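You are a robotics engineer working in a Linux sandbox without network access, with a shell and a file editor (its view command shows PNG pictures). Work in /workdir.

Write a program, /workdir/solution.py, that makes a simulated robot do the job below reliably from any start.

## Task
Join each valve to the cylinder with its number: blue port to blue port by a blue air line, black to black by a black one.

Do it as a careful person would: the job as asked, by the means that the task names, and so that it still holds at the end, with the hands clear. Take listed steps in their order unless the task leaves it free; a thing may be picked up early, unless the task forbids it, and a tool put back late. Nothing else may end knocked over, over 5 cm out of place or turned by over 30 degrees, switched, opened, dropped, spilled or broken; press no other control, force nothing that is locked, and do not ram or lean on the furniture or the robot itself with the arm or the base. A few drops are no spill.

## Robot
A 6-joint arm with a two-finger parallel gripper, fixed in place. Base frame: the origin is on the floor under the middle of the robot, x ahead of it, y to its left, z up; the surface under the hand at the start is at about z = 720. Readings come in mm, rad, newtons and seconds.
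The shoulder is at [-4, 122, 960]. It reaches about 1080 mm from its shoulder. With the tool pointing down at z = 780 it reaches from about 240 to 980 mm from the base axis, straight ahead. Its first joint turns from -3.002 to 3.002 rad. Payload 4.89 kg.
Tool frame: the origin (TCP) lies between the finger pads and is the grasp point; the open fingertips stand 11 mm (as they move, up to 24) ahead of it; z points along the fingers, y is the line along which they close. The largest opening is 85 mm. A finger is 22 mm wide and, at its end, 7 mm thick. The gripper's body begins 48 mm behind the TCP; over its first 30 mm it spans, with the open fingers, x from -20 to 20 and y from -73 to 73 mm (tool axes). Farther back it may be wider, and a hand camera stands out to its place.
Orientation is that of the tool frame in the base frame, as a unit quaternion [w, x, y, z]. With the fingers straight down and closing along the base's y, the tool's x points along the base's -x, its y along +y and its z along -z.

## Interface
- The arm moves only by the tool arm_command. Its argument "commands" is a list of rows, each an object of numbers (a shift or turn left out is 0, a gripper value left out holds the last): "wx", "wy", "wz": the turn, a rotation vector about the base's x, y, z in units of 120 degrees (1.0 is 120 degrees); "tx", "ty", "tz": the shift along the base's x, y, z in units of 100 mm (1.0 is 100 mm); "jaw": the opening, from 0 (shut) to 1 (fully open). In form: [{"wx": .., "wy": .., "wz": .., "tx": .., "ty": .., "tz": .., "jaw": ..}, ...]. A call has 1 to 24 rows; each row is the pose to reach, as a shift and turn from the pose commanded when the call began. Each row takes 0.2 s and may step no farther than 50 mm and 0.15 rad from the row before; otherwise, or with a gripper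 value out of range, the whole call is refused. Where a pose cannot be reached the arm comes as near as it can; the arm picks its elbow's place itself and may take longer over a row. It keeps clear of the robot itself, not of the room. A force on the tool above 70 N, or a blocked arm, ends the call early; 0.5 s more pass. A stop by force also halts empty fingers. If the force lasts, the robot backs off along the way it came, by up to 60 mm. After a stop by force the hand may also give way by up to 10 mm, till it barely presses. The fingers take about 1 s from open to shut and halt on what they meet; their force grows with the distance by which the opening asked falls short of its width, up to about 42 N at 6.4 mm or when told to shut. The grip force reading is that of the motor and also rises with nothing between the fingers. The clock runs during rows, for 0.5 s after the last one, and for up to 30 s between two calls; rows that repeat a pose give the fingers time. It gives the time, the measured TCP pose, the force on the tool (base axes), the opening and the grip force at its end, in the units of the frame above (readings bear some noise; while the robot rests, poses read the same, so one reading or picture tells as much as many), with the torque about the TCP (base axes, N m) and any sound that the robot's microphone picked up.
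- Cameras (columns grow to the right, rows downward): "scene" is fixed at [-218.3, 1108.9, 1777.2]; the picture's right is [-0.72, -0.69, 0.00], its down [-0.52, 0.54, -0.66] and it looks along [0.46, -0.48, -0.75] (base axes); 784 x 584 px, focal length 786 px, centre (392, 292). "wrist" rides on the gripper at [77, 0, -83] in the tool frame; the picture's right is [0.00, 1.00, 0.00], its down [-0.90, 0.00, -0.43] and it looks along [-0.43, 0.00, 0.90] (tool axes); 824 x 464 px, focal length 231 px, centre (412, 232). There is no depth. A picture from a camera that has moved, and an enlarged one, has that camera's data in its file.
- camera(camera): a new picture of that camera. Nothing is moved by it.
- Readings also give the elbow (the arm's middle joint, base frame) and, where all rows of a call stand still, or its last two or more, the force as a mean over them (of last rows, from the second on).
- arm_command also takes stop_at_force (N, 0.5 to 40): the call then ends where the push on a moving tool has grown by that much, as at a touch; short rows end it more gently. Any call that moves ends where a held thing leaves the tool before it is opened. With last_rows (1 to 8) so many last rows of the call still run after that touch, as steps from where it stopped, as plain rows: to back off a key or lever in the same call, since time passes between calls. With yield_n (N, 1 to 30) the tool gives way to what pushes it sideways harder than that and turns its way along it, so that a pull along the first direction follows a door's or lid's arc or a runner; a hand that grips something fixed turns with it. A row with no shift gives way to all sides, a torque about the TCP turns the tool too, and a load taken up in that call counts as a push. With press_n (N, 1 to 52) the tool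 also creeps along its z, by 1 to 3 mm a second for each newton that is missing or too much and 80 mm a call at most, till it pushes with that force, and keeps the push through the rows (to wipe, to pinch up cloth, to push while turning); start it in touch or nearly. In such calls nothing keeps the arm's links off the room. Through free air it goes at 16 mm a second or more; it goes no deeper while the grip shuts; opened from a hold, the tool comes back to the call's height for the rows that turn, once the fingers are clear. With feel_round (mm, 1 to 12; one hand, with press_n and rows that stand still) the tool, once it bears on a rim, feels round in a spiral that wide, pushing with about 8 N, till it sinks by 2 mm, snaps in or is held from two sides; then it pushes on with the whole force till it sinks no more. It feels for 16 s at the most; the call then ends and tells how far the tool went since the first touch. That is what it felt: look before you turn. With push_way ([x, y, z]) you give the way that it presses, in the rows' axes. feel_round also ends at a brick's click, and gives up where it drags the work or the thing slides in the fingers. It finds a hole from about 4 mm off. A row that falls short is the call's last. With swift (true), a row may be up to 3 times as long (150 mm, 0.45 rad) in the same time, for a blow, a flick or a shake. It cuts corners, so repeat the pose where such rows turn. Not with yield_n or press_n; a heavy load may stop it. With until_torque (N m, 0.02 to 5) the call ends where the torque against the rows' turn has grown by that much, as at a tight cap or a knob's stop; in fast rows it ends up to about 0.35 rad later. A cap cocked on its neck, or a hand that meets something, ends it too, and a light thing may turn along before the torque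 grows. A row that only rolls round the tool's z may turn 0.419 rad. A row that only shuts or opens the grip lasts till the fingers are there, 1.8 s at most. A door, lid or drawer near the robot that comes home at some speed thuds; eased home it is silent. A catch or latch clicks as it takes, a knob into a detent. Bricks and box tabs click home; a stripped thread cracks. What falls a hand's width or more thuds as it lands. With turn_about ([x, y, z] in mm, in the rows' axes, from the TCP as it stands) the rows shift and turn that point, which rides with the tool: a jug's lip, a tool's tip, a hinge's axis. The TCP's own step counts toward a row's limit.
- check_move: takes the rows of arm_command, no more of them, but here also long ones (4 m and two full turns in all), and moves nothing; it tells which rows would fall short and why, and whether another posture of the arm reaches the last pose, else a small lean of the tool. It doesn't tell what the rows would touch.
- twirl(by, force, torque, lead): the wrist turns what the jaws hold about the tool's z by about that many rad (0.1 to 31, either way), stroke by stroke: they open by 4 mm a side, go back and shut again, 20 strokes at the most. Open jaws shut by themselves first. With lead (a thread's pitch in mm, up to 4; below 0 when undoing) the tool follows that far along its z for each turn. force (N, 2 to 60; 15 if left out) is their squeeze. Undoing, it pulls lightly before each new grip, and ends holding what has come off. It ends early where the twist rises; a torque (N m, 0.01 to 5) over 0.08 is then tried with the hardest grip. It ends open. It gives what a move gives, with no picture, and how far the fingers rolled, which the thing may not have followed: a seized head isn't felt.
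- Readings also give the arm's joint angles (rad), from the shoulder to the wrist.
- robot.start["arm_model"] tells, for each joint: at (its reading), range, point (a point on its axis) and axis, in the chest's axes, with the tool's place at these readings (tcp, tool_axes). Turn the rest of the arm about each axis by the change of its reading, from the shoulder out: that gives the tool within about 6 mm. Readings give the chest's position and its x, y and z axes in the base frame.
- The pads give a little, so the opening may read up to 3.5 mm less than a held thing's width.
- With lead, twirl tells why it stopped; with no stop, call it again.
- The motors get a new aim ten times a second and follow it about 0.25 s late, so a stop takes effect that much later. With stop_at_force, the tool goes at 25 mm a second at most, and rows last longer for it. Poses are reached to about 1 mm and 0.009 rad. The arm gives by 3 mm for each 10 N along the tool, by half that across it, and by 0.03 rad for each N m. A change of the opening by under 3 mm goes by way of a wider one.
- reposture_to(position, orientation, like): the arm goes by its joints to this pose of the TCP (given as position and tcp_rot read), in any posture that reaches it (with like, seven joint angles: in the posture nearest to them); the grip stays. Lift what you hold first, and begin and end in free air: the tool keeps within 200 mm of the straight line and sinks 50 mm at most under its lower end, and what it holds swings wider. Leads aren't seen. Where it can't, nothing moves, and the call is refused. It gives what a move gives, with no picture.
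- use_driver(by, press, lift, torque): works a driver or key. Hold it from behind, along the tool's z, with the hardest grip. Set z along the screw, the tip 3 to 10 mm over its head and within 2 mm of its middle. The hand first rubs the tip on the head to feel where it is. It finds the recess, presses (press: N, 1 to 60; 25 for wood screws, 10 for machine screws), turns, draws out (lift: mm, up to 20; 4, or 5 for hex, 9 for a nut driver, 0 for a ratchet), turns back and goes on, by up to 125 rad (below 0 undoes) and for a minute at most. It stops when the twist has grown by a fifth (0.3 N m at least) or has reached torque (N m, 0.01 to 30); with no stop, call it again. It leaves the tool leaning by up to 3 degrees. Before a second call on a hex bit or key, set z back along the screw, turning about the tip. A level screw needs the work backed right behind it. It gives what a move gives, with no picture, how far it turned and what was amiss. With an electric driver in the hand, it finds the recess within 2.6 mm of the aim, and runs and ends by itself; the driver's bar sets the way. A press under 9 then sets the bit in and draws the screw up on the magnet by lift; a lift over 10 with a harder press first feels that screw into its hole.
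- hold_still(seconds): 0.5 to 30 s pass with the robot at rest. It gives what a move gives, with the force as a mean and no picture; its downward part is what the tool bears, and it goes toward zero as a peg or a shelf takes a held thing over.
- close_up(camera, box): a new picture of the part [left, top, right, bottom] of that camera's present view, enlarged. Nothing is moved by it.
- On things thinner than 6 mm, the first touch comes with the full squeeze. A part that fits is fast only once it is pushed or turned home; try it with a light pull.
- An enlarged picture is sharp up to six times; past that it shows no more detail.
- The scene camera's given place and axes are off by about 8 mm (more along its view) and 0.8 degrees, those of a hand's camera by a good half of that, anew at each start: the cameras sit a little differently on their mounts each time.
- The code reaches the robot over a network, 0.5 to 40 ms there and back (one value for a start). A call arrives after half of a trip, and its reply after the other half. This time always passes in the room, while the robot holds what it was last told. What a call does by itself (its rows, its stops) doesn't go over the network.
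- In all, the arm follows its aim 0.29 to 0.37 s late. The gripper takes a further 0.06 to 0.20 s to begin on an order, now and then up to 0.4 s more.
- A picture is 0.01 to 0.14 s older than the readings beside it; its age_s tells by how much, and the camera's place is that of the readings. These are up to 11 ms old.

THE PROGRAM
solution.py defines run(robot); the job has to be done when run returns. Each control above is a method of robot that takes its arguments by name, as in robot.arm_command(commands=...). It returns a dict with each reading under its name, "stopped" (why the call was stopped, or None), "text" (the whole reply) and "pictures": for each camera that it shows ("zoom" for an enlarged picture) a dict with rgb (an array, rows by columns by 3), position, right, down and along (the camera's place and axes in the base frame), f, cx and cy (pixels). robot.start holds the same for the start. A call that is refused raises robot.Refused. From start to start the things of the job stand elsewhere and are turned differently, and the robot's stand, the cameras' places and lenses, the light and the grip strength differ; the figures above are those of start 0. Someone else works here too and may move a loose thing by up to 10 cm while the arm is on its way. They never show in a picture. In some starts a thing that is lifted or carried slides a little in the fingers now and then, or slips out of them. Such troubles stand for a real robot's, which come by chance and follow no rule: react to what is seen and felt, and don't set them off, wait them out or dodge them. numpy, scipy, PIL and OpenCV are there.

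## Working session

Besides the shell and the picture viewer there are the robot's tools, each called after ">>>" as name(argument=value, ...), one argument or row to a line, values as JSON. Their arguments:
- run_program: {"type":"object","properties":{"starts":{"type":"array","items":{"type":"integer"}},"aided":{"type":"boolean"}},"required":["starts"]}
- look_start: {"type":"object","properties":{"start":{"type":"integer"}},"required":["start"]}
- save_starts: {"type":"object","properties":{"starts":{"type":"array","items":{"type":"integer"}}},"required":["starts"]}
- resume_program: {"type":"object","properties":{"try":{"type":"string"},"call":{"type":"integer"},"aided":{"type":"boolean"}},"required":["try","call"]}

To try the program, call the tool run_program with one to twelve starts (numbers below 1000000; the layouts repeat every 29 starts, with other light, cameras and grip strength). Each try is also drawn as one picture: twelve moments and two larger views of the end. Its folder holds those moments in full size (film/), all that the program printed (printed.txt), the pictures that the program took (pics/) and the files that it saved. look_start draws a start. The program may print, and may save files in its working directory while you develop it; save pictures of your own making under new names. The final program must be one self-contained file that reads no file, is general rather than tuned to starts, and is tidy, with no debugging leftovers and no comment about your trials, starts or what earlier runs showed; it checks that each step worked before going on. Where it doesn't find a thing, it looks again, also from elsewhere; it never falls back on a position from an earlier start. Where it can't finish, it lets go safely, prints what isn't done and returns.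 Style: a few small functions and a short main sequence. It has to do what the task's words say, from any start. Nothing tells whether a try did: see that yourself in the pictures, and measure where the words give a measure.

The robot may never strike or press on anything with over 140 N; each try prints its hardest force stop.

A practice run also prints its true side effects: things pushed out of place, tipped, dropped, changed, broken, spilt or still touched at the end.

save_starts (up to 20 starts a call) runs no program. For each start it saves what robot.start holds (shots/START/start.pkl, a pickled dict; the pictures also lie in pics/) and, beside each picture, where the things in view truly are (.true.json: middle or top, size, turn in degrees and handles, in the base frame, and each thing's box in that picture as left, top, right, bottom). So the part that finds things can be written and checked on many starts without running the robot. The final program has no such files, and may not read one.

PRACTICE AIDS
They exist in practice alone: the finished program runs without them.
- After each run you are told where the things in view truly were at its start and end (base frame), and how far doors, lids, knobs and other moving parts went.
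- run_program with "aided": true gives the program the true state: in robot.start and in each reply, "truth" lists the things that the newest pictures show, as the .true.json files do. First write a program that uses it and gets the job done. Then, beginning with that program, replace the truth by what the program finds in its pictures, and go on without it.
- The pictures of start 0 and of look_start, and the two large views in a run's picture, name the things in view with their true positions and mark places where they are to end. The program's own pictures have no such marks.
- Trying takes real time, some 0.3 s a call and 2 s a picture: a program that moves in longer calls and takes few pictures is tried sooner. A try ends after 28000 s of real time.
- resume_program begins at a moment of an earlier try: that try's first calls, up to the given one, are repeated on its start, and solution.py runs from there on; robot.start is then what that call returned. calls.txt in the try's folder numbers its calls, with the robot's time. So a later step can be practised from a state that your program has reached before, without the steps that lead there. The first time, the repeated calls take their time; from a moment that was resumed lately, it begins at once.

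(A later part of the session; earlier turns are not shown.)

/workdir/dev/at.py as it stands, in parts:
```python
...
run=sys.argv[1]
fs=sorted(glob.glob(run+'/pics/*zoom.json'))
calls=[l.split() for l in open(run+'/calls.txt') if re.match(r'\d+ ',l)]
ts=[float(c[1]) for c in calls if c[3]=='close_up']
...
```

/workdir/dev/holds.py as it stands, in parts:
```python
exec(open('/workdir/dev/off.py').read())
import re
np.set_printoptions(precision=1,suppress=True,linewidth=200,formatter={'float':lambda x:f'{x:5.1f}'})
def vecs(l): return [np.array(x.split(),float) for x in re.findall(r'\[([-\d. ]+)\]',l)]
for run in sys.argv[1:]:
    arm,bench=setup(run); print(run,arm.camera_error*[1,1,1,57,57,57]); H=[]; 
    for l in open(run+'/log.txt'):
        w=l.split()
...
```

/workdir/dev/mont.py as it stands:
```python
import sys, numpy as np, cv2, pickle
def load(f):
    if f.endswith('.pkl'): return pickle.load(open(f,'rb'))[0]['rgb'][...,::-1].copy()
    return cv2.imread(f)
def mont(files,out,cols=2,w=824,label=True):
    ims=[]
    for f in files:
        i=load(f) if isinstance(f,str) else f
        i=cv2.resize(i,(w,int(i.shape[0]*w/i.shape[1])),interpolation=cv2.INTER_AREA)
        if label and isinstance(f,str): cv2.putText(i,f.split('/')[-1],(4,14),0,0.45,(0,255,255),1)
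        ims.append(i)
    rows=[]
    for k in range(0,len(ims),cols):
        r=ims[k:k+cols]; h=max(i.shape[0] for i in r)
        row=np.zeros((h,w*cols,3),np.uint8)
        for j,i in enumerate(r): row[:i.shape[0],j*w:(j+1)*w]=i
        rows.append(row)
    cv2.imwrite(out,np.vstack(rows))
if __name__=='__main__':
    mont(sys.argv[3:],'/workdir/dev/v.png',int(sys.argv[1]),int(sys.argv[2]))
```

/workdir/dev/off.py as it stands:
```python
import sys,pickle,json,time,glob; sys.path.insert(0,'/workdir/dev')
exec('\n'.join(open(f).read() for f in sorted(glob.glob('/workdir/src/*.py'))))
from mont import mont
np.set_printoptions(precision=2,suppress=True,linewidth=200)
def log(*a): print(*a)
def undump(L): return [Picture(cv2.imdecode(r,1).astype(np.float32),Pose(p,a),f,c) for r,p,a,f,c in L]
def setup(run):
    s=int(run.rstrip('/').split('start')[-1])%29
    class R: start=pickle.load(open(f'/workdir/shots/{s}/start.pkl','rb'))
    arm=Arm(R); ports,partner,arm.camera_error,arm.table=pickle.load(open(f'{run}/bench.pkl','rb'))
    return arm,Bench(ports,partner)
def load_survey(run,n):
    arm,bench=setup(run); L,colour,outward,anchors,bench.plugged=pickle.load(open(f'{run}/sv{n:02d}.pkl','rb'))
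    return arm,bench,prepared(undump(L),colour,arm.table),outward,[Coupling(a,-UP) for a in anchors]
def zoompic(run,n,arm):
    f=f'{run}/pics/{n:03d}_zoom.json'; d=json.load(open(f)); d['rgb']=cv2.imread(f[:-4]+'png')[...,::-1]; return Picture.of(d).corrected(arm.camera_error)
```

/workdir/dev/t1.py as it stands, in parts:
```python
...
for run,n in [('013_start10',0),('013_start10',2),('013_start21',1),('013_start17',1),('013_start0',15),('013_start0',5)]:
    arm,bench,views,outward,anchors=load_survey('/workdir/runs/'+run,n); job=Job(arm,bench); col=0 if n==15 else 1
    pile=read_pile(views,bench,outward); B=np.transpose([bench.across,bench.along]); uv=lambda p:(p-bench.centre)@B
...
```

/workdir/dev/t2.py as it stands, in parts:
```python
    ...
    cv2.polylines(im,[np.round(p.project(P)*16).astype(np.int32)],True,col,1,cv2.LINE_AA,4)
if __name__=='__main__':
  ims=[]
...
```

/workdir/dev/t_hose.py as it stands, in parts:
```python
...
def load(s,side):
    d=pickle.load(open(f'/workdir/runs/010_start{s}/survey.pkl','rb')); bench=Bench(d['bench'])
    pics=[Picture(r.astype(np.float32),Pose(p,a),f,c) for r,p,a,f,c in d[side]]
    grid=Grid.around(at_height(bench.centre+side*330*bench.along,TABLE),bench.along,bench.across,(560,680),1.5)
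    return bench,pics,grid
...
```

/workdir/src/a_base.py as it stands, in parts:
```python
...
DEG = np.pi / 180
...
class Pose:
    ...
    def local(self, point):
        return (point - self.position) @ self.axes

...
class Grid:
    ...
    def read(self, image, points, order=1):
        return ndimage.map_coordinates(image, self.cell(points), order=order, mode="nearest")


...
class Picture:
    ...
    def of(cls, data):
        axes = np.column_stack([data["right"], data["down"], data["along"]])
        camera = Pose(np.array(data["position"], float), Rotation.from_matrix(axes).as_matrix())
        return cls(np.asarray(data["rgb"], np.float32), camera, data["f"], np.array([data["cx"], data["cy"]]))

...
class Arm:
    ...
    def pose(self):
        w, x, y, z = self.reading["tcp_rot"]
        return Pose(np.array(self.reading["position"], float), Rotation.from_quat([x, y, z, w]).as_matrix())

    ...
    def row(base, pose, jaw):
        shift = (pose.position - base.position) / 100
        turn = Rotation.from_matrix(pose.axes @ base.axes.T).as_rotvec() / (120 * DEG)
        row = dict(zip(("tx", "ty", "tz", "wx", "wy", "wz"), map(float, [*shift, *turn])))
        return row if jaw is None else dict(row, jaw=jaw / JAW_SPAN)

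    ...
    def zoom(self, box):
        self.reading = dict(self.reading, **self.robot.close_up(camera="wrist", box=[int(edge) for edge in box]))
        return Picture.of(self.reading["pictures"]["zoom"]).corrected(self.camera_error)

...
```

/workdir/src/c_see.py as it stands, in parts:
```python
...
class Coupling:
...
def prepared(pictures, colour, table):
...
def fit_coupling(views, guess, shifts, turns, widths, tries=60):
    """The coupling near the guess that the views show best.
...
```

```bash
cd /workdir && cat > dev/t3.py <<'E'
exec(open('/workdir/dev/off.py').read())
import re
def vecs(l): return [np.array(x.split(),float) for x in re.findall(r'\[([-\d. ]+)\]',l)]
def hold_cases(run):
    arm,bench=setup(run); fs=sorted(glob.glob(run+'/pics/*zoom.json'))
    ts=np.array([float(l.split()[1]) for l in open(run+'/calls.txt') if 'close_up' in l and re.match(r'\d+ ',l)])
    out=[]; pend=[]
    for l in open(run+'/log.txt'):
        w=l.split()
        if w[1]=='survey': colour=w[4]
        if w[1]=='take': sl=float(w[2])
        if w[1]=='grip': prior=None; pend=[]
        if w[1]=='hold':
            v=vecs(l)
            if prior is None: prior=v[1]-v[0]
            n=int(fs[np.abs(ts-float(w[0])).argmin()].split('/')[-1][:3]); pend.append(dict(run=run,t=int(w[0]),n=n,colour=colour,prior=prior,slant=sl,vis=v[1],vs=float(l.split(']')[1].split()[0]),arm=arm))
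        if w[1]=='plug': key=eval(l[l.index('('):l.index(')')+1])
        if w[1]=='pressed':
            for p in pend: p.update(key=key,ok='snap' in l)
            out+=pend; pend=[]
    return out
def view_of(c):
    arm=c['arm']; p=zoompic(c['run'],c['n'],arm); d=json.load(open(f"{c['run']}/pics/{c['n']:03d}_zoom.json")); d['rgb']=p.rgb; raw=Picture.of(d).camera
    axes=raw.axes@arm.mount.axes.T; pose=Pose(raw.position-axes@arm.mount.position,axes)
    p=replace(p,camera=Pose(pose.local(p.camera.position),pose.axes.T@p.camera.axes))
    return prepared([p],c['colour'],arm.table)
ax=lambda s: np.array([np.sin(s*DEG),0,np.cos(s*DEG)])
if __name__=='__main__':
  np.set_printoptions(precision=0,formatter={'float':lambda x:f'{x:4.0f}'})
  for run in ('014_start10','014_start25'):
    for c in hold_cases('/workdir/runs/'+run):
      if c['slant']>50 or not(c['t']<480 or 700<c['t']<900): continue
      V=view_of(c); row=[]
      for wd in (0.3,0.15):
        sc=[]
        for s in c['slant']+np.arange(-9,10,3):
            a=ax(s); f=fit_coupling(V,Coupling(c['vis'],a),[1*a,1.5*np.cross(a,Y),.3*Y],[.01*Y],np.geomspace(.6,wd,7)); sc.append(f.clarity)
        row.append(1000*(np.array(sc)-max(sc)))
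      print(run[-2:],c['t'],c['key'],c['ok'],c['slant'],c['vs'],*row)
E
python3 dev/t3.py
```

```text
10 99 (0, 1, 3) True 32.0 32.41 [-153  -55  -47    0  -38  -47  -82] [-157  -84  -56    0  -25  -60 -108]
10 105 (0, 1, 3) True 32.0 38.14 [-136  -56  -34  -15  -21    0  -28] [-143  -53  -33    0  -29  -17  -59]
10 176 (1, 1, 2) True 32.0 31.74 [-113  -44  -11    0  -26  -31  -68] [-119  -49  -10    0  -12  -40  -78]
10 181 (1, 1, 2) True 32.0 31.84 [ -83  -84    0   -4  -18  -34  -88] [ -94  -59   -3    0  -44  -69 -104]
10 257 (0, 1, 2) False 32.0 31.21 [-144  -71  -26   -7  -17    0  -59] [-163  -91  -42    0  -12  -35  -69]
10 263 (0, 1, 2) False 32.0 36.99 [-160  -73  -31  -14    0   -5  -59] [-151  -59  -15    0   -8  -24  -67]
10 283 (0, 1, 2) True 32.0 37.09 [-144  -94  -35   -7   -6    0  -58] [-136 -101  -53    0   -5  -21  -68]
10 289 (0, 1, 2) True 32.0 36.73 [-151  -53  -28  -13   -7    0  -31] [-144  -75  -51   -2    0   -8  -41]
10 354 (1, 1, 0) False 40.0 35.45 [ -58    0  -10  -46  -42  -68  -90] [ -71    0  -10  -38  -43  -48  -65]
10 359 (1, 1, 0) False 40.0 33.28 [ -29    0  -39  -46  -88 -112 -134] [ -36    0  -24  -38  -68  -90 -119]
10 387 (1, 1, 0) True 40.0 32.68 [   0   -6   -0   -3  -18  -38  -55] [   0  -19  -11  -16  -46  -64  -84]
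10 393 (1, 1, 0) True 40.0 32.64 [  -1    0  -25  -61  -88  -83 -111] [ -16    0  -24  -51  -79  -95  -95]
10 471 (0, 1, 1) True 32.0 32.47 [-137  -68  -26    0  -13  -11  -43] [-138  -85  -40    0  -21  -17  -59]
10 477 (0, 1, 1) True 32.0 34.9 [-144  -38  -12  -13    0  -33  -78] [-110  -32    0   -3  -12  -31  -75]
10 710 (1, 1, 1) True 32.0 29.58 [ -78  -25    0  -38  -24  -14  -52] [-100  -37    0  -42  -41  -49  -86]
10 715 (1, 1, 1) True 32.0 30.94 [ -78  -29  -19    0  -23  -41  -74] [ -96  -40   -9    0  -26  -61  -92]
10 800 (0, 0, 0) True 32.0 31.23 [-106  -47    0   -7   -8  -17  -75] [ -99  -46  -21    0  -14  -38  -74]
10 806 (0, 0, 0) True 32.0 36.25 [-177  -66  -33   -3    0  -13  -29] [-157  -60  -23    0   -8  -43  -59]
10 877 (1, 0, 1) True 32.0 32.95 [-117  -70  -16    0   -8   -9  -62] [-108  -57  -24    0   -7  -17  -65]
10 882 (1, 0, 1) True 32.0 33.45 [-140  -63  -20    0   -7  -17  -61] [-102  -49  -16    0   -1  -15  -61]
25 92 (0, 1, 3) True 32.0 30.05 [ -68  -15    0   -4  -56  -80 -115] [ -44  -29  -18    0  -29  -43  -93]
25 98 (0, 1, 3) True 32.0 35.83 [-118  -79  -10   -5    0  -15 -106] [-106  -62   -2    0  -19  -53 -117]
25 166 (1, 1, 2) True 32.0 31.29 [ -67  -33    0   -5  -14  -39  -85] [ -66  -34    0  -10  -26  -59  -80]
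25 171 (1, 1, 2) True 32.0 29.35 [ -68  -55    0  -19  -22  -21  -51] [ -62  -54    0  -21  -33  -38  -67]
25 241 (0, 1, 2) True 32.0 32.82 [ -97  -47  -24    0   -6  -24  -33] [-106  -40  -28   -5    0  -13  -41]
25 247 (0, 1, 2) True 32.0 34.87 [-116  -50  -18  -12    0  -22  -69] [-105  -51  -13    0   -9  -18  -55]
25 307 (1, 1, 0) True 32.0 31.52 [ -74  -41  -15    0  -23  -44  -83] [ -58  -28  -16    0  -42  -56 -103]
25 312 (1, 1, 0) True 32.0 39.53 [-119  -35   -6  -12    0   -1   -8] [-147  -31    0  -15  -28  -31  -25]
25 379 (0, 1, 1) True 40.0 41.44 [-100  -79  -56    0   -8  -51  -77] [ -91  -64  -43    0  -20  -48  -69]
25 385 (0, 1, 1) True 40.0 41.72 [-125  -94  -45   -9    0  -30  -28] [-103 -109  -43   -6    0  -23   -5]
25 458 (1, 1, 3) False 32.0 31.02 [ -52  -48    0   -1  -37  -56  -98] [ -46  -20   -3    0  -23  -52  -76]
25 463 (1, 1, 3) False 32.0 38.64 [-142  -70  -20  -11  -10    0  -24] [-133  -63   -3    0   -9   -4  -30]
25 476 (1, 1, 3) True 32.0 31.32 [ -63  -38   -6    0  -18  -51  -89] [ -54  -28   -5    0  -10  -38  -86]
25 706 (0, 0, 0) True 32.0 31.98 [-106  -63  -18   -1    0  -17  -56] [ -72  -49  -19    0   -9  -37  -70]
25 712 (0, 0, 0) True 32.0 37.66 [-169  -96  -51  -29  -30    0  -28] [-125  -57  -23    0  -34  -14  -51]
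25 782 (1, 0, 1) False 40.0 40.74 [ -52  -47  -25    0  -16  -25  -63] [ -58  -49  -25    0   -9  -28  -78]
25 787 (1, 0, 1) False 40.0 43.65 [ -68  -50  -26  -36    0   -5  -31] [ -47  -35  -23   -7   -1    0  -22]
25 800 (1, 0, 1) True 40.0 47.25 [-159 -135  -59  -16  -28    0   -7] [-101  -91  -68  -42  -38   -5    0]
25 806 (1, 0, 1) True 40.0 42.9 [ -83  -75  -56  -10   -1  -29    0] [ -71  -74  -55  -44   -1  -10    0]
25 874 (0, 0, 1) True 32.0 34.11 [-136  -71  -17    0   -3   -8  -62] [-101  -80  -29    0   -8  -12  -38]
25 880 (0, 0, 1) True 32.0 35.27 [-205 -118  -45  -35    0  -29  -67] [-149  -95  -57  -21    0  -21  -51]
```

```bash
cd /workdir && ls src dev runs | head -100 && wc -l src/*.py && cat build.sh && cat dev/hooks.py
```

```text
dev:
at.py
ba0.py
collect.py
exp1.py
exp2.py
fin.py
holds.py
hooks.py
lib0.py
m0.png
m12.png
m18.png
m24.png
m6.png
meas.py
mont.py
o_0_black.png
o_0_blue.png
o_10_black.png
o_10_blue.png
o_14_black.png
o_14_blue.png
o_17_black.png
o_17_blue.png
o_21_black.png
o_21_blue.png
o_25_black.png
o_25_blue.png
o_7_black.png
o_7_blue.png
o_9_black.png
o_9_blue.png
off.py
rough.py
src_013
t1.py
t2.py
t3.py
t_ba.py
t_beam.py
t_cal.py
t_cov.py
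t_h.py
t_hose.py
t_see.py
t_v.py
v.png

runs:
003_start0
004_start0
005_start0
006_start0
007_start10
007_start13
007_start17
007_start22
007_start25
007_start5
008_start0
008_start10
008_start15
008_start17
008_start21
008_start22
008_start25
008_start3
008_start9
009_start0
010_start0
010_start10
010_start14
010_start17
010_start21
010_start25
010_start7
010_start9
011_start21
012_start0
013_start0
013_start10
013_start17
013_start21
014_start10
014_start17
014_start21
014_start25

src:
a_base.py
b_ports.py
c_see.py
d_hose.py
e_pile.py
f_plan.py
g_act.py
h_main.py
  321 src/a_base.py
  198 src/b_ports.py
  162 src/c_see.py
  141 src/d_hose.py
   74 src/e_pile.py
  179 src/f_plan.py
  191 src/g_act.py
  146 src/h_main.py
 1412 total
#!/bin/sh
cd /workdir; python3 - "$@" <<'P'
import glob,sys
parts=[open(f).read().strip('\n') for f in sorted(glob.glob('src/*.py'))]
open('solution.py','w').write('\n\n\n'.join(parts)+'\n'+''.join(open(f).read() for f in sys.argv[1:]))
P
python3 -m py_compile solution.py && wc -l solution.py


# ---- development hooks
import pickle, time
np.set_printoptions(precision=1,suppress=True,linewidth=200)
_L=open('log.txt','a'); _S={'n':0}
def log(*a):
    t=_S['arm'].reading.get('time_s',0) if 'arm' in _S else 0
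    print(f'{t:.0f}',*[f'{x:.2f}' if isinstance(x,(float,np.floating)) else x for x in a],file=_L,flush=True)
    if a[0]=='TROUBLE': print(f'{t:.0f}',a[1])
_init=Arm.__init__
def _i(self,robot): _init(self,robot); _S['arm']=self
Arm.__init__=_i
_mb=measure_bench
def measure_bench(arm):
    b=_mb(arm); pickle.dump((b.ports,b.partner,arm.camera_error,arm.table),open('bench.pkl','wb')); return b
def _dump(pics): return [(cv2.imencode('.png',q.rgb.astype(np.uint8))[1],q.camera.position,q.camera.axes,q.focal,q.centre) for q in pics]
_prep=prepared
def prepared(pictures,colour,*a):
    _S['colour']=colour; return _prep(pictures,colour,*a)
_rp=read_pile
def read_pile(pics,bench,outward,anchors=()):
    t=time.process_time(); p=_rp(pics,bench,outward,anchors); n=_S['n']; _S['n']+=1
    pickle.dump((_dump(pics),_S['colour'],outward,[a.centre for a in anchors],set(bench.plugged)),open(f'sv{n:02d}.pkl','wb'))
    log(f'survey {n} {time.process_time()-t:.0f}s',_S['colour'],' '.join('('+','.join(f'{c.clarity:.2f}' if c else '-' for c in l.ends)+f' {l.score:.2f}/{l.lead:.2f} b{p.burden(l):.1f})' for l in p.lines))
    g=p.grid; P=g.points()+UP*3
    im=mean_seen(np.array([np.where(q.sees(P)[...,None],q.sample(P),np.nan) for q in pics[:6]]))
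    im=np.ascontiguousarray(np.clip(im*1.2,0,255).astype(np.uint8)[...,::-1]); im[p.fixed>0]=im[p.fixed>0]*[.8,.8,1]
    for k,l in enumerate(p.lines): cv2.polylines(im,[np.round(g.cell(l.hose)[::-1].T*16).astype(np.int32)],False,[(0,0,255),(0,200,0),(255,0,255),(0,255,255),(255,255,255)][k%5],1,cv2.LINE_AA,4)
    for c in p.couplings: cv2.circle(im,tuple(int(x) for x in g.cell(c.at(24.))[::-1]),3,(0,0,255),1)
    cv2.imwrite(f'sv{n:02d}.jpg',im); return p
def final_pictures(arm,bench):
    pics=photograph_around(arm,bench.centre+UP*30,bearing(bench.across)+np.array([-120,-70,-25,25,70,120])*DEG,25*DEG)
    pickle.dump((_dump(pics),set(bench.plugged)),open('final.pkl','wb'))
_cmd=Arm.command
def _c(self,rows,**o):
    r=_cmd(self,rows,**o)
    if not r and 'feel_round' not in o: log('stopped',str(self.reading['stopped'])[:90],self.force,self.pose.position)
    return r
Arm.command=_c
_pl=Job.plug
def _p(self,*a):
    arm,bench=self.arm,self.bench
    try: return _pl(self,*a)
    finally:
        c=Picture.of(arm.robot.start['pictures']['scene']).project(bench.centre+UP*40)
        z=arm.robot.close_up(camera='scene',box=[int(max(0,c[0]-170)),int(max(0,c[1]-127)),int(min(784,c[0]+170)),int(min(584,c[1]+127))])
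        _S['k']=_S.get('k',0)+1; log('scene',_S['k']); cv2.imwrite(f'sc{_S["k"]:02d}.jpg',z['pictures']['zoom']['rgb'][...,::-1])
Job.plug=_p
```

```bash
cd /workdir && cat src/a_base.py src/b_ports.py
```

```text
"""Join each valve to the cylinder with its number, with one blue and one black air line.

The couplings lie flat and the ports face up. So a coupling is taken with the hand leaning over
its hose, swung upright and felt into its port. Lengths are in mm, angles in rad, forces in N.
"""
import functools
import itertools
from dataclasses import dataclass, field, replace

import cv2
import numpy as np
from scipy import ndimage, optimize
from scipy.spatial import cKDTree
from scipy.spatial.transform import Rotation

X, Y, UP = np.eye(3)
DEG = np.pi / 180
COLOURS = ("blue", "black")

TABLE = 720.0
PORT_HEIGHT = 46.0              # over the table, roughly; each port is measured
PORT_GAP = 40.0                 # from a blue port to the black one beside it
LABEL_GAP, LABEL_DROP = 29.0, 9.0   # from a blue port to its number, sideways and down

# A coupling along its axis, from the middle of its body towards the stem.
CONE_END, BODY_REAR, BAND_REAR, BAND_FRONT, BODY_FRONT, STEM_END = -22.0, -12.0, 7.0, 10.0, 12.0, 24.0
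BODY_RADIUS, STEM_RADIUS, HOSE_RADIUS = 7.0, 3.0, 2.0
SEAT = 11.0                     # a seated coupling's middle over its port

CAMERA_IN_TOOL = np.array([77.0, 0.0, -83.0])
JAW_SPAN = 85.0


class Trouble(Exception):
    """A step did not work out."""


# ---------------------------------------------------------------- geometry

def unit(v):
    return v / np.linalg.norm(v, axis=-1, keepdims=True)


def heading(angle):
    """The level unit vector at this angle from the base's x."""
    return np.stack([np.cos(angle), np.sin(angle), np.zeros_like(angle)], axis=-1)


def bearing(v):
    return np.arctan2(v[..., 1], v[..., 0])


def wrap(angle):
    return (angle + np.pi) % (2 * np.pi) - np.pi


def at_height(point, z):
    return np.array([point[0], point[1], z])


def attitude(yaw, tilt, roll=0.0):
    """Tool axes with the camera on the side `yaw` and the fingers swung to that side by `tilt`."""
    return Rotation.from_euler("ZXY", [yaw, roll, -tilt]).as_matrix() * [1, -1, -1]


@dataclass
class Pose:
    position: np.ndarray
    axes: np.ndarray

    @classmethod
    def placing(cls, local, point, axes):
        """The pose with these axes that has the tool's point `local` at `point`."""
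        return cls(point - axes @ local, axes)

    def world(self, local):
        return self.position + local @ self.axes.T

    def local(self, point):
        return (point - self.position) @ self.axes

    def shifted(self, by):
        return Pose(self.position + by, self.axes)

    def raised(self, z):
        """This pose, at that height or higher."""
        return self.shifted(UP * max(0.0, z - self.position[2]))

    def angles(self):
        """Yaw, tilt and roll, as `attitude` takes them."""
        yaw, roll, tilt = Rotation.from_matrix(self.axes * [1, -1, -1]).as_euler("ZXY")
        return np.array([yaw, -tilt, roll])


@dataclass
class Grid:
    """A rectangle of points in space, used to redraw pictures at true scale."""
    origin: np.ndarray
    across: np.ndarray
    down: np.ndarray
    size: tuple
    scale: float

    @classmethod
    def around(cls, centre, across, down, size, scale):
        return cls(centre - (across * size[0] + down * size[1]) / 2, across, down, size, scale)

    @property
    def shape(self):
        return int(self.size[1] * self.scale) + 1, int(self.size[0] * self.scale) + 1

    def point(self, row, column):
        return self.origin + (np.multiply.outer(column, self.across) + np.multiply.outer(row, self.down)) / self.scale

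    def points(self):
        return self.point(*np.indices(self.shape))

    def cell(self, points):
        """Rows and columns of these points."""
        offset = (points - self.origin) * self.scale
        return np.array([offset @ self.down, offset @ self.across])

    def read(self, image, points, order=1):
        return ndimage.map_coordinates(image, self.cell(points), order=order, mode="nearest")


# ---------------------------------------------------------------- pictures

@dataclass
class Picture:
    rgb: np.ndarray
    camera: Pose
    focal: float
    centre: np.ndarray

    @classmethod
    def of(cls, data):
        axes = np.column_stack([data["right"], data["down"], data["along"]])
        camera = Pose(np.array(data["position"], float), Rotation.from_matrix(axes).as_matrix())
        return cls(np.asarray(data["rgb"], np.float32), camera, data["f"], np.array([data["cx"], data["cy"]]))

    def corrected(self, error):
        """This picture with its camera shifted and turned by `error`, in the camera's axes."""
        turn = Rotation.from_rotvec(error[3:]).as_matrix()
        return replace(self, camera=Pose(self.camera.world(error[:3]), self.camera.axes @ turn))

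    def project(self, points):
        local = self.camera.local(points)
        return self.centre + self.focal * local[..., :2] / np.maximum(local[..., 2:], 1e-3)

    def sees(self, points):
        pixels = self.project(points)
        return ((pixels > 1) & (pixels < np.array(self.rgb.shape[1::-1]) - 1)).all(axis=-1)

    def sample(self, points, image=None):
        """The picture, or an image derived from it, where it shows these points."""
        image = self.rgb if image is None else image
        pixels = np.clip(self.project(points) - 0.5, -1e4, 1e4).astype(np.float32)
        sheet = pixels.reshape(-1, pixels.shape[-2], 2)
        values = cv2.remap(image, sheet, None, cv2.INTER_LINEAR, borderMode=cv2.BORDER_REPLICATE)
        return values.reshape(pixels.shape[:-1] + image.shape[2:])


def blueness(rgb):
    return np.clip((rgb[..., 2] - rgb[..., 0]) / (rgb[..., 2] + 30), 0, 0.5) * 2


def annulus(inner, outer, reach, scale):
    """A filter that averages over a ring."""
    steps = int(reach * scale)
    radius = np.hypot(*np.mgrid[-steps:steps + 1, -steps:steps + 1]) / scale
    ring = ((radius >= inner) & (radius <= outer)).astype(np.float32)
    return ring / ring.sum()


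def peaks(score, spacing, least, most):
    """Rows and columns of the highest local maxima, best first."""
    found = np.argwhere((score == ndimage.maximum_filter(score, spacing)) & (score > least))
    return found[np.argsort(-score[tuple(found.T)])[:most]]


# ---------------------------------------------------------------- the arm

class Kinematics:
    """Which poses the arm reaches in its present posture."""

    def __init__(self, start):
        model = start["arm_model"]
        points, axes = np.array(model["point"]), np.array(model["axis"])
        span = lambda a, b, axis: np.linalg.norm(np.cross(b - a, axis))
        self.foot = points[0] + start["chest position"]
        self.stretch = span(points[1], points[3], axes[1]) + span(points[3], points[4], axes[1])
        self.offset = (points[5] - points[0]) @ axes[1]
        self.wrist_link = (points[6] - points[5]) @ -axes[5]
        self.hand_length = (np.array(model["tcp"]) - points[5]) @ axes[6]

    def solve(self, pose):
        """The first joint's angle, the last one's, and the two ends of the link between the wrist's bends."""
        wrist = pose.position - self.hand_length * pose.axes[:, 2]
        out = wrist - self.foot
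        swing = bearing(out) - np.arcsin(min(1.0, self.offset / np.hypot(out[0], out[1])))
        link = unit(np.cross(pose.axes[:, 2], heading(swing + np.pi / 2)))
        spin = np.arctan2(-link @ pose.axes[:, 1], -link @ pose.axes[:, 0])
        return swing, spin, wrist, wrist - self.wrist_link * link

    def overreach(self, pose):
        swing, _, _, bend = self.solve(pose)
        return np.hypot((bend - self.foot) @ heading(swing), bend[2] - self.foot[2]) - (self.stretch - 14)

    def reaches(self, pose):
        swing, spin, _, bend = self.solve(pose)
        sideways = abs(pose.axes[:, 2] @ heading(swing + np.pi / 2))
        return -560 < self.overreach(pose) < 0 and abs(spin) < 2.93 and sideways < 0.92 and bend[2] > TABLE + 130

    def drawn_in(self, pose):
        """The pose, brought towards the robot if it is too far out."""
        for _ in range(3):
            pose = pose.shifted(-max(0.0, self.overreach(pose) - 6) * heading(bearing(pose.position)))
        return pose

    def angles(self, pose):
        """The pose's angles, with the yaw counted so that no turn passes the last joint's stop."""
        swing = self.solve(pose)[0]
        yaw, tilt, roll = pose.angles()
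        return np.array([swing + (yaw - swing) % (2 * np.pi), tilt, roll])

    def path(self, start, goal, step):
        """Poses from start to goal, `step` apart at most."""
        first, last = self.angles(start), self.angles(goal)
        turn = np.abs(last - first).sum()
        count = int(max(np.linalg.norm(goal.position - start.position) / step, turn / min(0.14, step / 60))) + 1
        while True:
            shares = np.arange(1, count + 1)[:, None] / count
            places = zip(start.position + shares * (goal.position - start.position), first + shares * (last - first))
            poses = [self.drawn_in(Pose(position, attitude(*angles))) for position, angles in places]
            if np.linalg.norm(np.diff([pose.position for pose in [self.drawn_in(start), *poses]], axis=0), axis=1).max() < 47:
                return poses
            count += 2


class Arm:
    """Moves the hand and takes the hand camera's pictures."""

    def __init__(self, robot):
        self.robot = robot
        self.reading = robot.start
        self.kinematics = Kinematics(robot.start)
        self.camera_error = np.zeros(6)
        self.full_view = Picture.of(robot.start["pictures"]["wrist"])
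        self.mount = Pose(self.pose.local(self.full_view.camera.position), self.pose.axes.T @ self.full_view.camera.axes)

    @property
    def pose(self):
        w, x, y, z = self.reading["tcp_rot"]
        return Pose(np.array(self.reading["position"], float), Rotation.from_quat([x, y, z, w]).as_matrix())

    @property
    def force(self):
        return np.array(self.reading.get("mean force", self.reading["contact_force"]))

    @property
    def opening(self):
        return self.reading["gripper_width"]

    def command(self, rows, **options):
        self.reading = self.robot.arm_command(commands=rows, **options)
        return not self.reading["stopped"]

    def move(self, *goals, step=45.0, jaw=None, settle=1, **options):
        """Go through these poses; False if the move was stopped on its way."""
        poses = []
        for goal in goals:
            poses += self.kinematics.path(poses[-1] if poses else self.pose, goal, step)
        poses += poses[-1:] * settle
        base = self.pose
        for first in range(0, len(poses), 24):
            part = poses[first:first + 24]
            if not self.command([self.row(base, pose, jaw) for pose in part], **options):
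                return False
            base = part[-1]
        return True

    @staticmethod
    def row(base, pose, jaw):
        shift = (pose.position - base.position) / 100
        turn = Rotation.from_matrix(pose.axes @ base.axes.T).as_rotvec() / (120 * DEG)
        row = dict(zip(("tx", "ty", "tz", "wx", "wy", "wz"), map(float, [*shift, *turn])))
        return row if jaw is None else dict(row, jaw=jaw / JAW_SPAN)

    def set_jaw(self, opening):
        self.command([{"jaw": opening / JAW_SPAN}] * 2)

    def zoom(self, box):
        self.reading = dict(self.reading, **self.robot.close_up(camera="wrist", box=[int(edge) for edge in box]))
        return Picture.of(self.reading["pictures"]["zoom"]).corrected(self.camera_error)

    def look_at(self, points, margin):
        """An enlarged picture of these points and `margin` mm around them."""
        pose = self.pose
        view = replace(self.full_view, camera=Pose(pose.world(self.mount.position), pose.axes @ self.mount.axes))
        view = view.corrected(self.camera_error)
        points = np.reshape(points, (-1, 3))
        pixels = view.project(points)
        border = margin * view.focal / view.camera.local(points)[:, 2:]
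        low, high = (pixels - border).min(axis=0), (pixels + border).max(axis=0)
        frame = np.array(view.rgb.shape[1::-1])
        size = frame * np.clip(((high - low) / frame).max(), 1 / 6, 1)
        corner = np.clip((low + high - size) / 2, 0, frame - size)
        return self.zoom([*corner, *corner + size])

    def viewpoint(self, target, distance, yaw, tilt):
        """A pose in reach from which the camera sees the target, above the fingers."""
        sight = unit(np.array([-0.13, 0.0, 1.0]))
        for lean in np.arange(0, 50, 5) * DEG:
            inward = Rotation.from_rotvec(lean * heading(bearing(target) - np.pi / 2)).as_matrix()
            pose = Pose.placing(CAMERA_IN_TOOL + sight * distance, target, inward @ attitude(yaw, tilt))
            if self.kinematics.reaches(pose):
                return pose
        raise Trouble("no place to look from")


# ---------------------------------------------------------------- ports and their numbers

# Yaw and tilt in degrees, distance, and how far to the side of the ports the camera aims.
CALIBRATION_VIEWS = [(0, -15, 400, 0), (0, 0, 300, 220), (90, 0, 300, 200), (90, 25, 260, -100),
                     (0, 18, 240, 0), (-90, 25, 260, 100), (-90, 0, 300, -200), (0, 0, 300, -220)]


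@dataclass
class Bench:
    """The ports, by block (0 valves, 1 cylinders), colour and place in the row."""
    ports: np.ndarray
    partner: np.ndarray = None      # for each valve, the cylinder with its number
    plugged: set = field(default_factory=set)   # (block, colour, place) of the ports that have a coupling

    def mate(self, key):
        """The port that is to be joined to this one."""
        block, colour, place = key
        return 1 - block, colour, int(np.argsort(self.partner)[place] if block else self.partner[place])

    def roof(self, points):
        """The height up to which things may stand under these points."""
        beyond = (self.ports[0, 0].mean(axis=0) - points) @ self.across
        return np.select([beyond < -55, beyond < 90], [TABLE + 15, self.ports[0, ..., 2].max()], self.ports[..., 2].max())

    def relief(self, points):
        """The height of the blocks over the table if they reach to these points, or else inf."""
        ports = self.ports.reshape(-1, 3)
        distance, nearest = cKDTree(ports[:, :2]).query(points[..., :2])
        in_line = np.abs((points - ports[nearest]) @ self.along) < 22
        return np.where(distance > 85, np.inf, np.where(in_line, ports[nearest, 2] - TABLE, 24.0))

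    @property
    def centre(self):
        return self.ports.mean(axis=(0, 1, 2))

    @property
    def along(self):
        return unit((self.ports[:, :, -1] - self.ports[:, :, 0]).mean(axis=(0, 1)) * [1, 1, 0])

    @property
    def across(self):
        return np.cross(UP, self.along)


def find_rows(picture):
    """Two parallel rows of four blue rings, the closer-set one first, or None."""
    grid = Grid.around(UP * (TABLE + PORT_HEIGHT), X, Y, (2200, 2200), 1.0)
    points = grid.points()
    blue = picture.sample(points, blueness(picture.rgb)) * picture.sees(points)
    score = cv2.filter2D(blue, -1, annulus(4.5, 8, 20, 1) - annulus(0, 3, 20, 1) / 2 - annulus(13, 19, 20, 1))
    cells = peaks(score, 15, 0.12, 60)
    rings, strength = grid.point(*cells.T), score[tuple(cells.T)]
    rows = []
    for first, last in itertools.combinations(rings, 2):
        misses = np.linalg.norm(np.linspace(first, last, 4)[:, None] - rings, axis=2)
        if 35 < np.linalg.norm(last - first) / 3 < 90 and misses.min(axis=1).max() < 4:
            members = misses.argmin(axis=1)
            rows.append((strength[members].sum(), rings[members]))
    rows.sort(key=lambda row: -row[0])
    for (_, one), (_, other) in itertools.combinations(rows, 2):
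        way, gap = unit(one[3] - one[0]), other.mean(axis=0) - one.mean(axis=0)
        if abs(unit(other[3] - other[0]) @ way) > 0.97 and abs(gap @ way) < 80 and 100 < np.linalg.norm(gap) < 260:
            way = way * np.sign(np.cross(one.mean(axis=0), way)[2])
            pair = [row[np.argsort(row @ way)] for row in (one, other)]
            return np.array(sorted(pair, key=lambda row: np.linalg.norm(row[3] - row[0])))
    return None


def search_rows(arm):
    """The blue ports, roughly: from the first pictures, or else by looking around."""
    for data in arm.robot.start["pictures"].values():
        rows = find_rows(Picture.of(data))
        if rows is not None:
            return rows
    ahead = bearing(arm.pose.position)
    for turn in np.array([0, 25, -25, 50, -50]) * DEG:
        arm.move(arm.viewpoint(650 * heading(ahead + turn) + UP * TABLE, 420, ahead + turn + np.pi, 0.0), jaw=JAW_SPAN)
        rows = find_rows(arm.zoom([130, 0, 694, 318]))
        if rows is not None:
            return rows
    raise Trouble("the valves and cylinders were not found")


def find_ring(picture, guess, colour, reach):
    """The middle of a port near the guess and level with it, or None."""
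    grid = Grid.around(guess, X, Y, (2 * reach + 24, 2 * reach + 24), 3.0)
    rgb = picture.sample(grid.points())
    collar = blueness(rgb) if colour == "blue" else -np.log(rgb.mean(axis=2) + 20)
    pattern = annulus(4.6, 8.2, 12, 3) - (annulus(3.2, 4.2, 12, 3) + annulus(9.5, 12, 12, 3)) / 2
    match = cv2.matchTemplate(collar, pattern, cv2.TM_CCOEFF_NORMED)
    centre = grid.point(*np.array(np.unravel_index(match.argmax(), match.shape)) + pattern.shape[0] // 2)
    ways, radii = heading(np.arange(48) * np.pi / 24), np.arange(3.0, 6.0, 0.05)
    terms = np.column_stack([ways[:, :2], np.ones(len(ways))])
    red = np.ascontiguousarray(picture.rgb[..., 0])
    for _ in range(4):
        profile = picture.sample(centre + ways[:, None] * radii[:, None], red)
        fall = np.clip(-ndimage.gaussian_filter1d(profile, 3, order=1), 1e-3, None) ** 3
        edge = fall @ radii / fall.sum(axis=1)
        fit = np.linalg.lstsq(terms, edge, rcond=None)[0]
        centre = centre + [fit[0], fit[1], 0]
    is_round = np.std(edge - terms @ fit) < 0.2 and 3.8 < fit[2] < 4.9
    return centre if is_round and picture.sees(centre + ways * 6).all() else None


def sightings(pictures, guesses, colour, reach):
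    """(picture, port, pixel) for every port that a picture shows clearly."""
    found = []
    for (i, picture), (k, guess) in itertools.product(enumerate(pictures), enumerate(guesses)):
        centre = find_ring(picture, guess, colour, reach)
        if centre is not None:
            found.append((i, k, picture.project(centre)))
    return found


def adjust(pictures, seen, guesses):
    """The camera's mounting error and the ports' places that best explain the sightings."""
    def misses(unknown):
        ports = unknown[6:].reshape(-1, 3)
        pixels = [picture.corrected(unknown[:6]).project(ports) for picture in pictures]
        return np.concatenate([unknown[:3] / 40, unknown[3:6] * 15, (ports - guesses).ravel() / 200,
                               *[pixels[i][k] - pixel for i, k, pixel in seen]])

    start = np.concatenate([np.zeros(6), guesses.ravel()])
    best = optimize.least_squares(misses, start, loss="soft_l1", f_scale=0.4, x_scale="jac").x
    return best[:6], best[6:].reshape(-1, 3)


def black_beside(pictures, row):
    """Where the black ports of a row of blue ones should be: on its darker side."""
    side = np.cross(UP, unit(row[3] - row[0])) * PORT_GAP
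    collar = 6.3 * heading(np.arange(12) * np.pi / 6)
    shade = lambda ports: np.median([picture.sample(ports[:, None] + collar) for picture in pictures])
    return min(row + side, row - side, key=shade)


def digit(picture, blue, black):
    """The number beside a pair of ports, cut out and brought to a standard size, or None."""
    down = unit((blue - black) * [1, 1, 0])
    grid = Grid.around(blue + down * LABEL_GAP - UP * LABEL_DROP, np.cross(UP, down), down, (30, 30), 4.0)
    if not picture.sees(grid.points()).all():
        return None
    grey = picture.sample(grid.points()).mean(axis=2)
    middle = grey[24:-24, 24:-24]
    marks, count = ndimage.label(grey < (np.percentile(middle, 3) + np.percentile(middle, 85)) / 2)
    sizes = np.bincount(marks.ravel(), minlength=count + 1)
    sizes[np.unique([0, *marks[[0, -1]].ravel(), *marks[:, [0, -1]].ravel()])] = 0
    rows, columns = np.nonzero(marks == sizes.argmax())
    if not sizes.any() or not 11 < np.ptp(rows) / grid.scale < 19:
        return None
    mark = (marks == sizes.argmax()).astype(np.float32)
    height = int(np.ptp(rows)) + 1
    mark = cv2.getRectSubPix(mark, (height, height), ((columns.min() + columns.max()) / 2, (rows.min() + rows.max()) / 2))
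    mark = cv2.GaussianBlur(cv2.resize(mark, (24, 24), interpolation=cv2.INTER_AREA), (0, 0), 0.8)
    return unit((mark - mark.mean()).ravel())


def match_numbers(pictures, ports):
    """For each valve the cylinder whose number looks the same, or None if that isn't plain."""
    digits = np.zeros((2, 4, 24 * 24))
    for block, place in np.ndindex(2, 4):
        views = [digit(picture, *ports[block, :, place]) for picture in pictures]
        views = [view for view in views if view is not None]
        if not views:
            return None
        digits[block, place] = unit(np.median(views, axis=0))
    likeness = digits[0] @ digits[1].T
    partner = likeness.argmax(axis=1)
    return partner if len(set(partner)) == 4 and likeness.max(axis=1).min() > 0.8 else None


def measure_bench(arm):
    """Look at the blocks from several sides; this also calibrates the hand camera."""
    guesses = search_rows(arm)
    centre = guesses.mean(axis=(0, 1))
    facing = bearing(guesses[0, 3] - guesses[0, 0]) + np.pi / 2
    arm.move(arm.viewpoint(centre, 330, facing, 10 * DEG), jaw=JAW_SPAN)
    closer = find_rows(arm.look_at(guesses, 60))
    blue = (guesses if closer is None else closer).reshape(-1, 3)
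    pictures = []
    for extra in np.array([0, 20, -20]) * DEG:
        for yaw, tilt, distance, aside in CALIBRATION_VIEWS:
            yaw = facing + yaw * DEG + extra
            target = blue.mean(axis=0) + aside * heading(yaw + np.pi / 2)
            arm.move(arm.viewpoint(target, distance, yaw, tilt * DEG))
            pictures.append(arm.look_at(blue, 40))
        error, blue = adjust(pictures, sightings(pictures, blue, "blue", 16), blue)
        true = [picture.corrected(error) for picture in pictures]
        black = np.concatenate([black_beside(true, row) for row in blue.reshape(2, 4, 3)])
        seen = sightings(true, blue, "blue", 3) + [(i, k + 8, at) for i, k, at in sightings(true, black, "black", 3)]
        error, ports = adjust(pictures, seen, np.concatenate([blue, black]))
        ports = ports.reshape(2, 2, 4, 3).swapaxes(0, 1)
        partner = match_numbers(true, ports)
        if partner is not None and np.bincount([k for _, k, _ in seen], minlength=16).min() >= 2:
            arm.camera_error, arm.table = error, table_colour(pictures)
            return Bench(ports, partner)
    raise Trouble("the ports or their numbers could not be made out")
```

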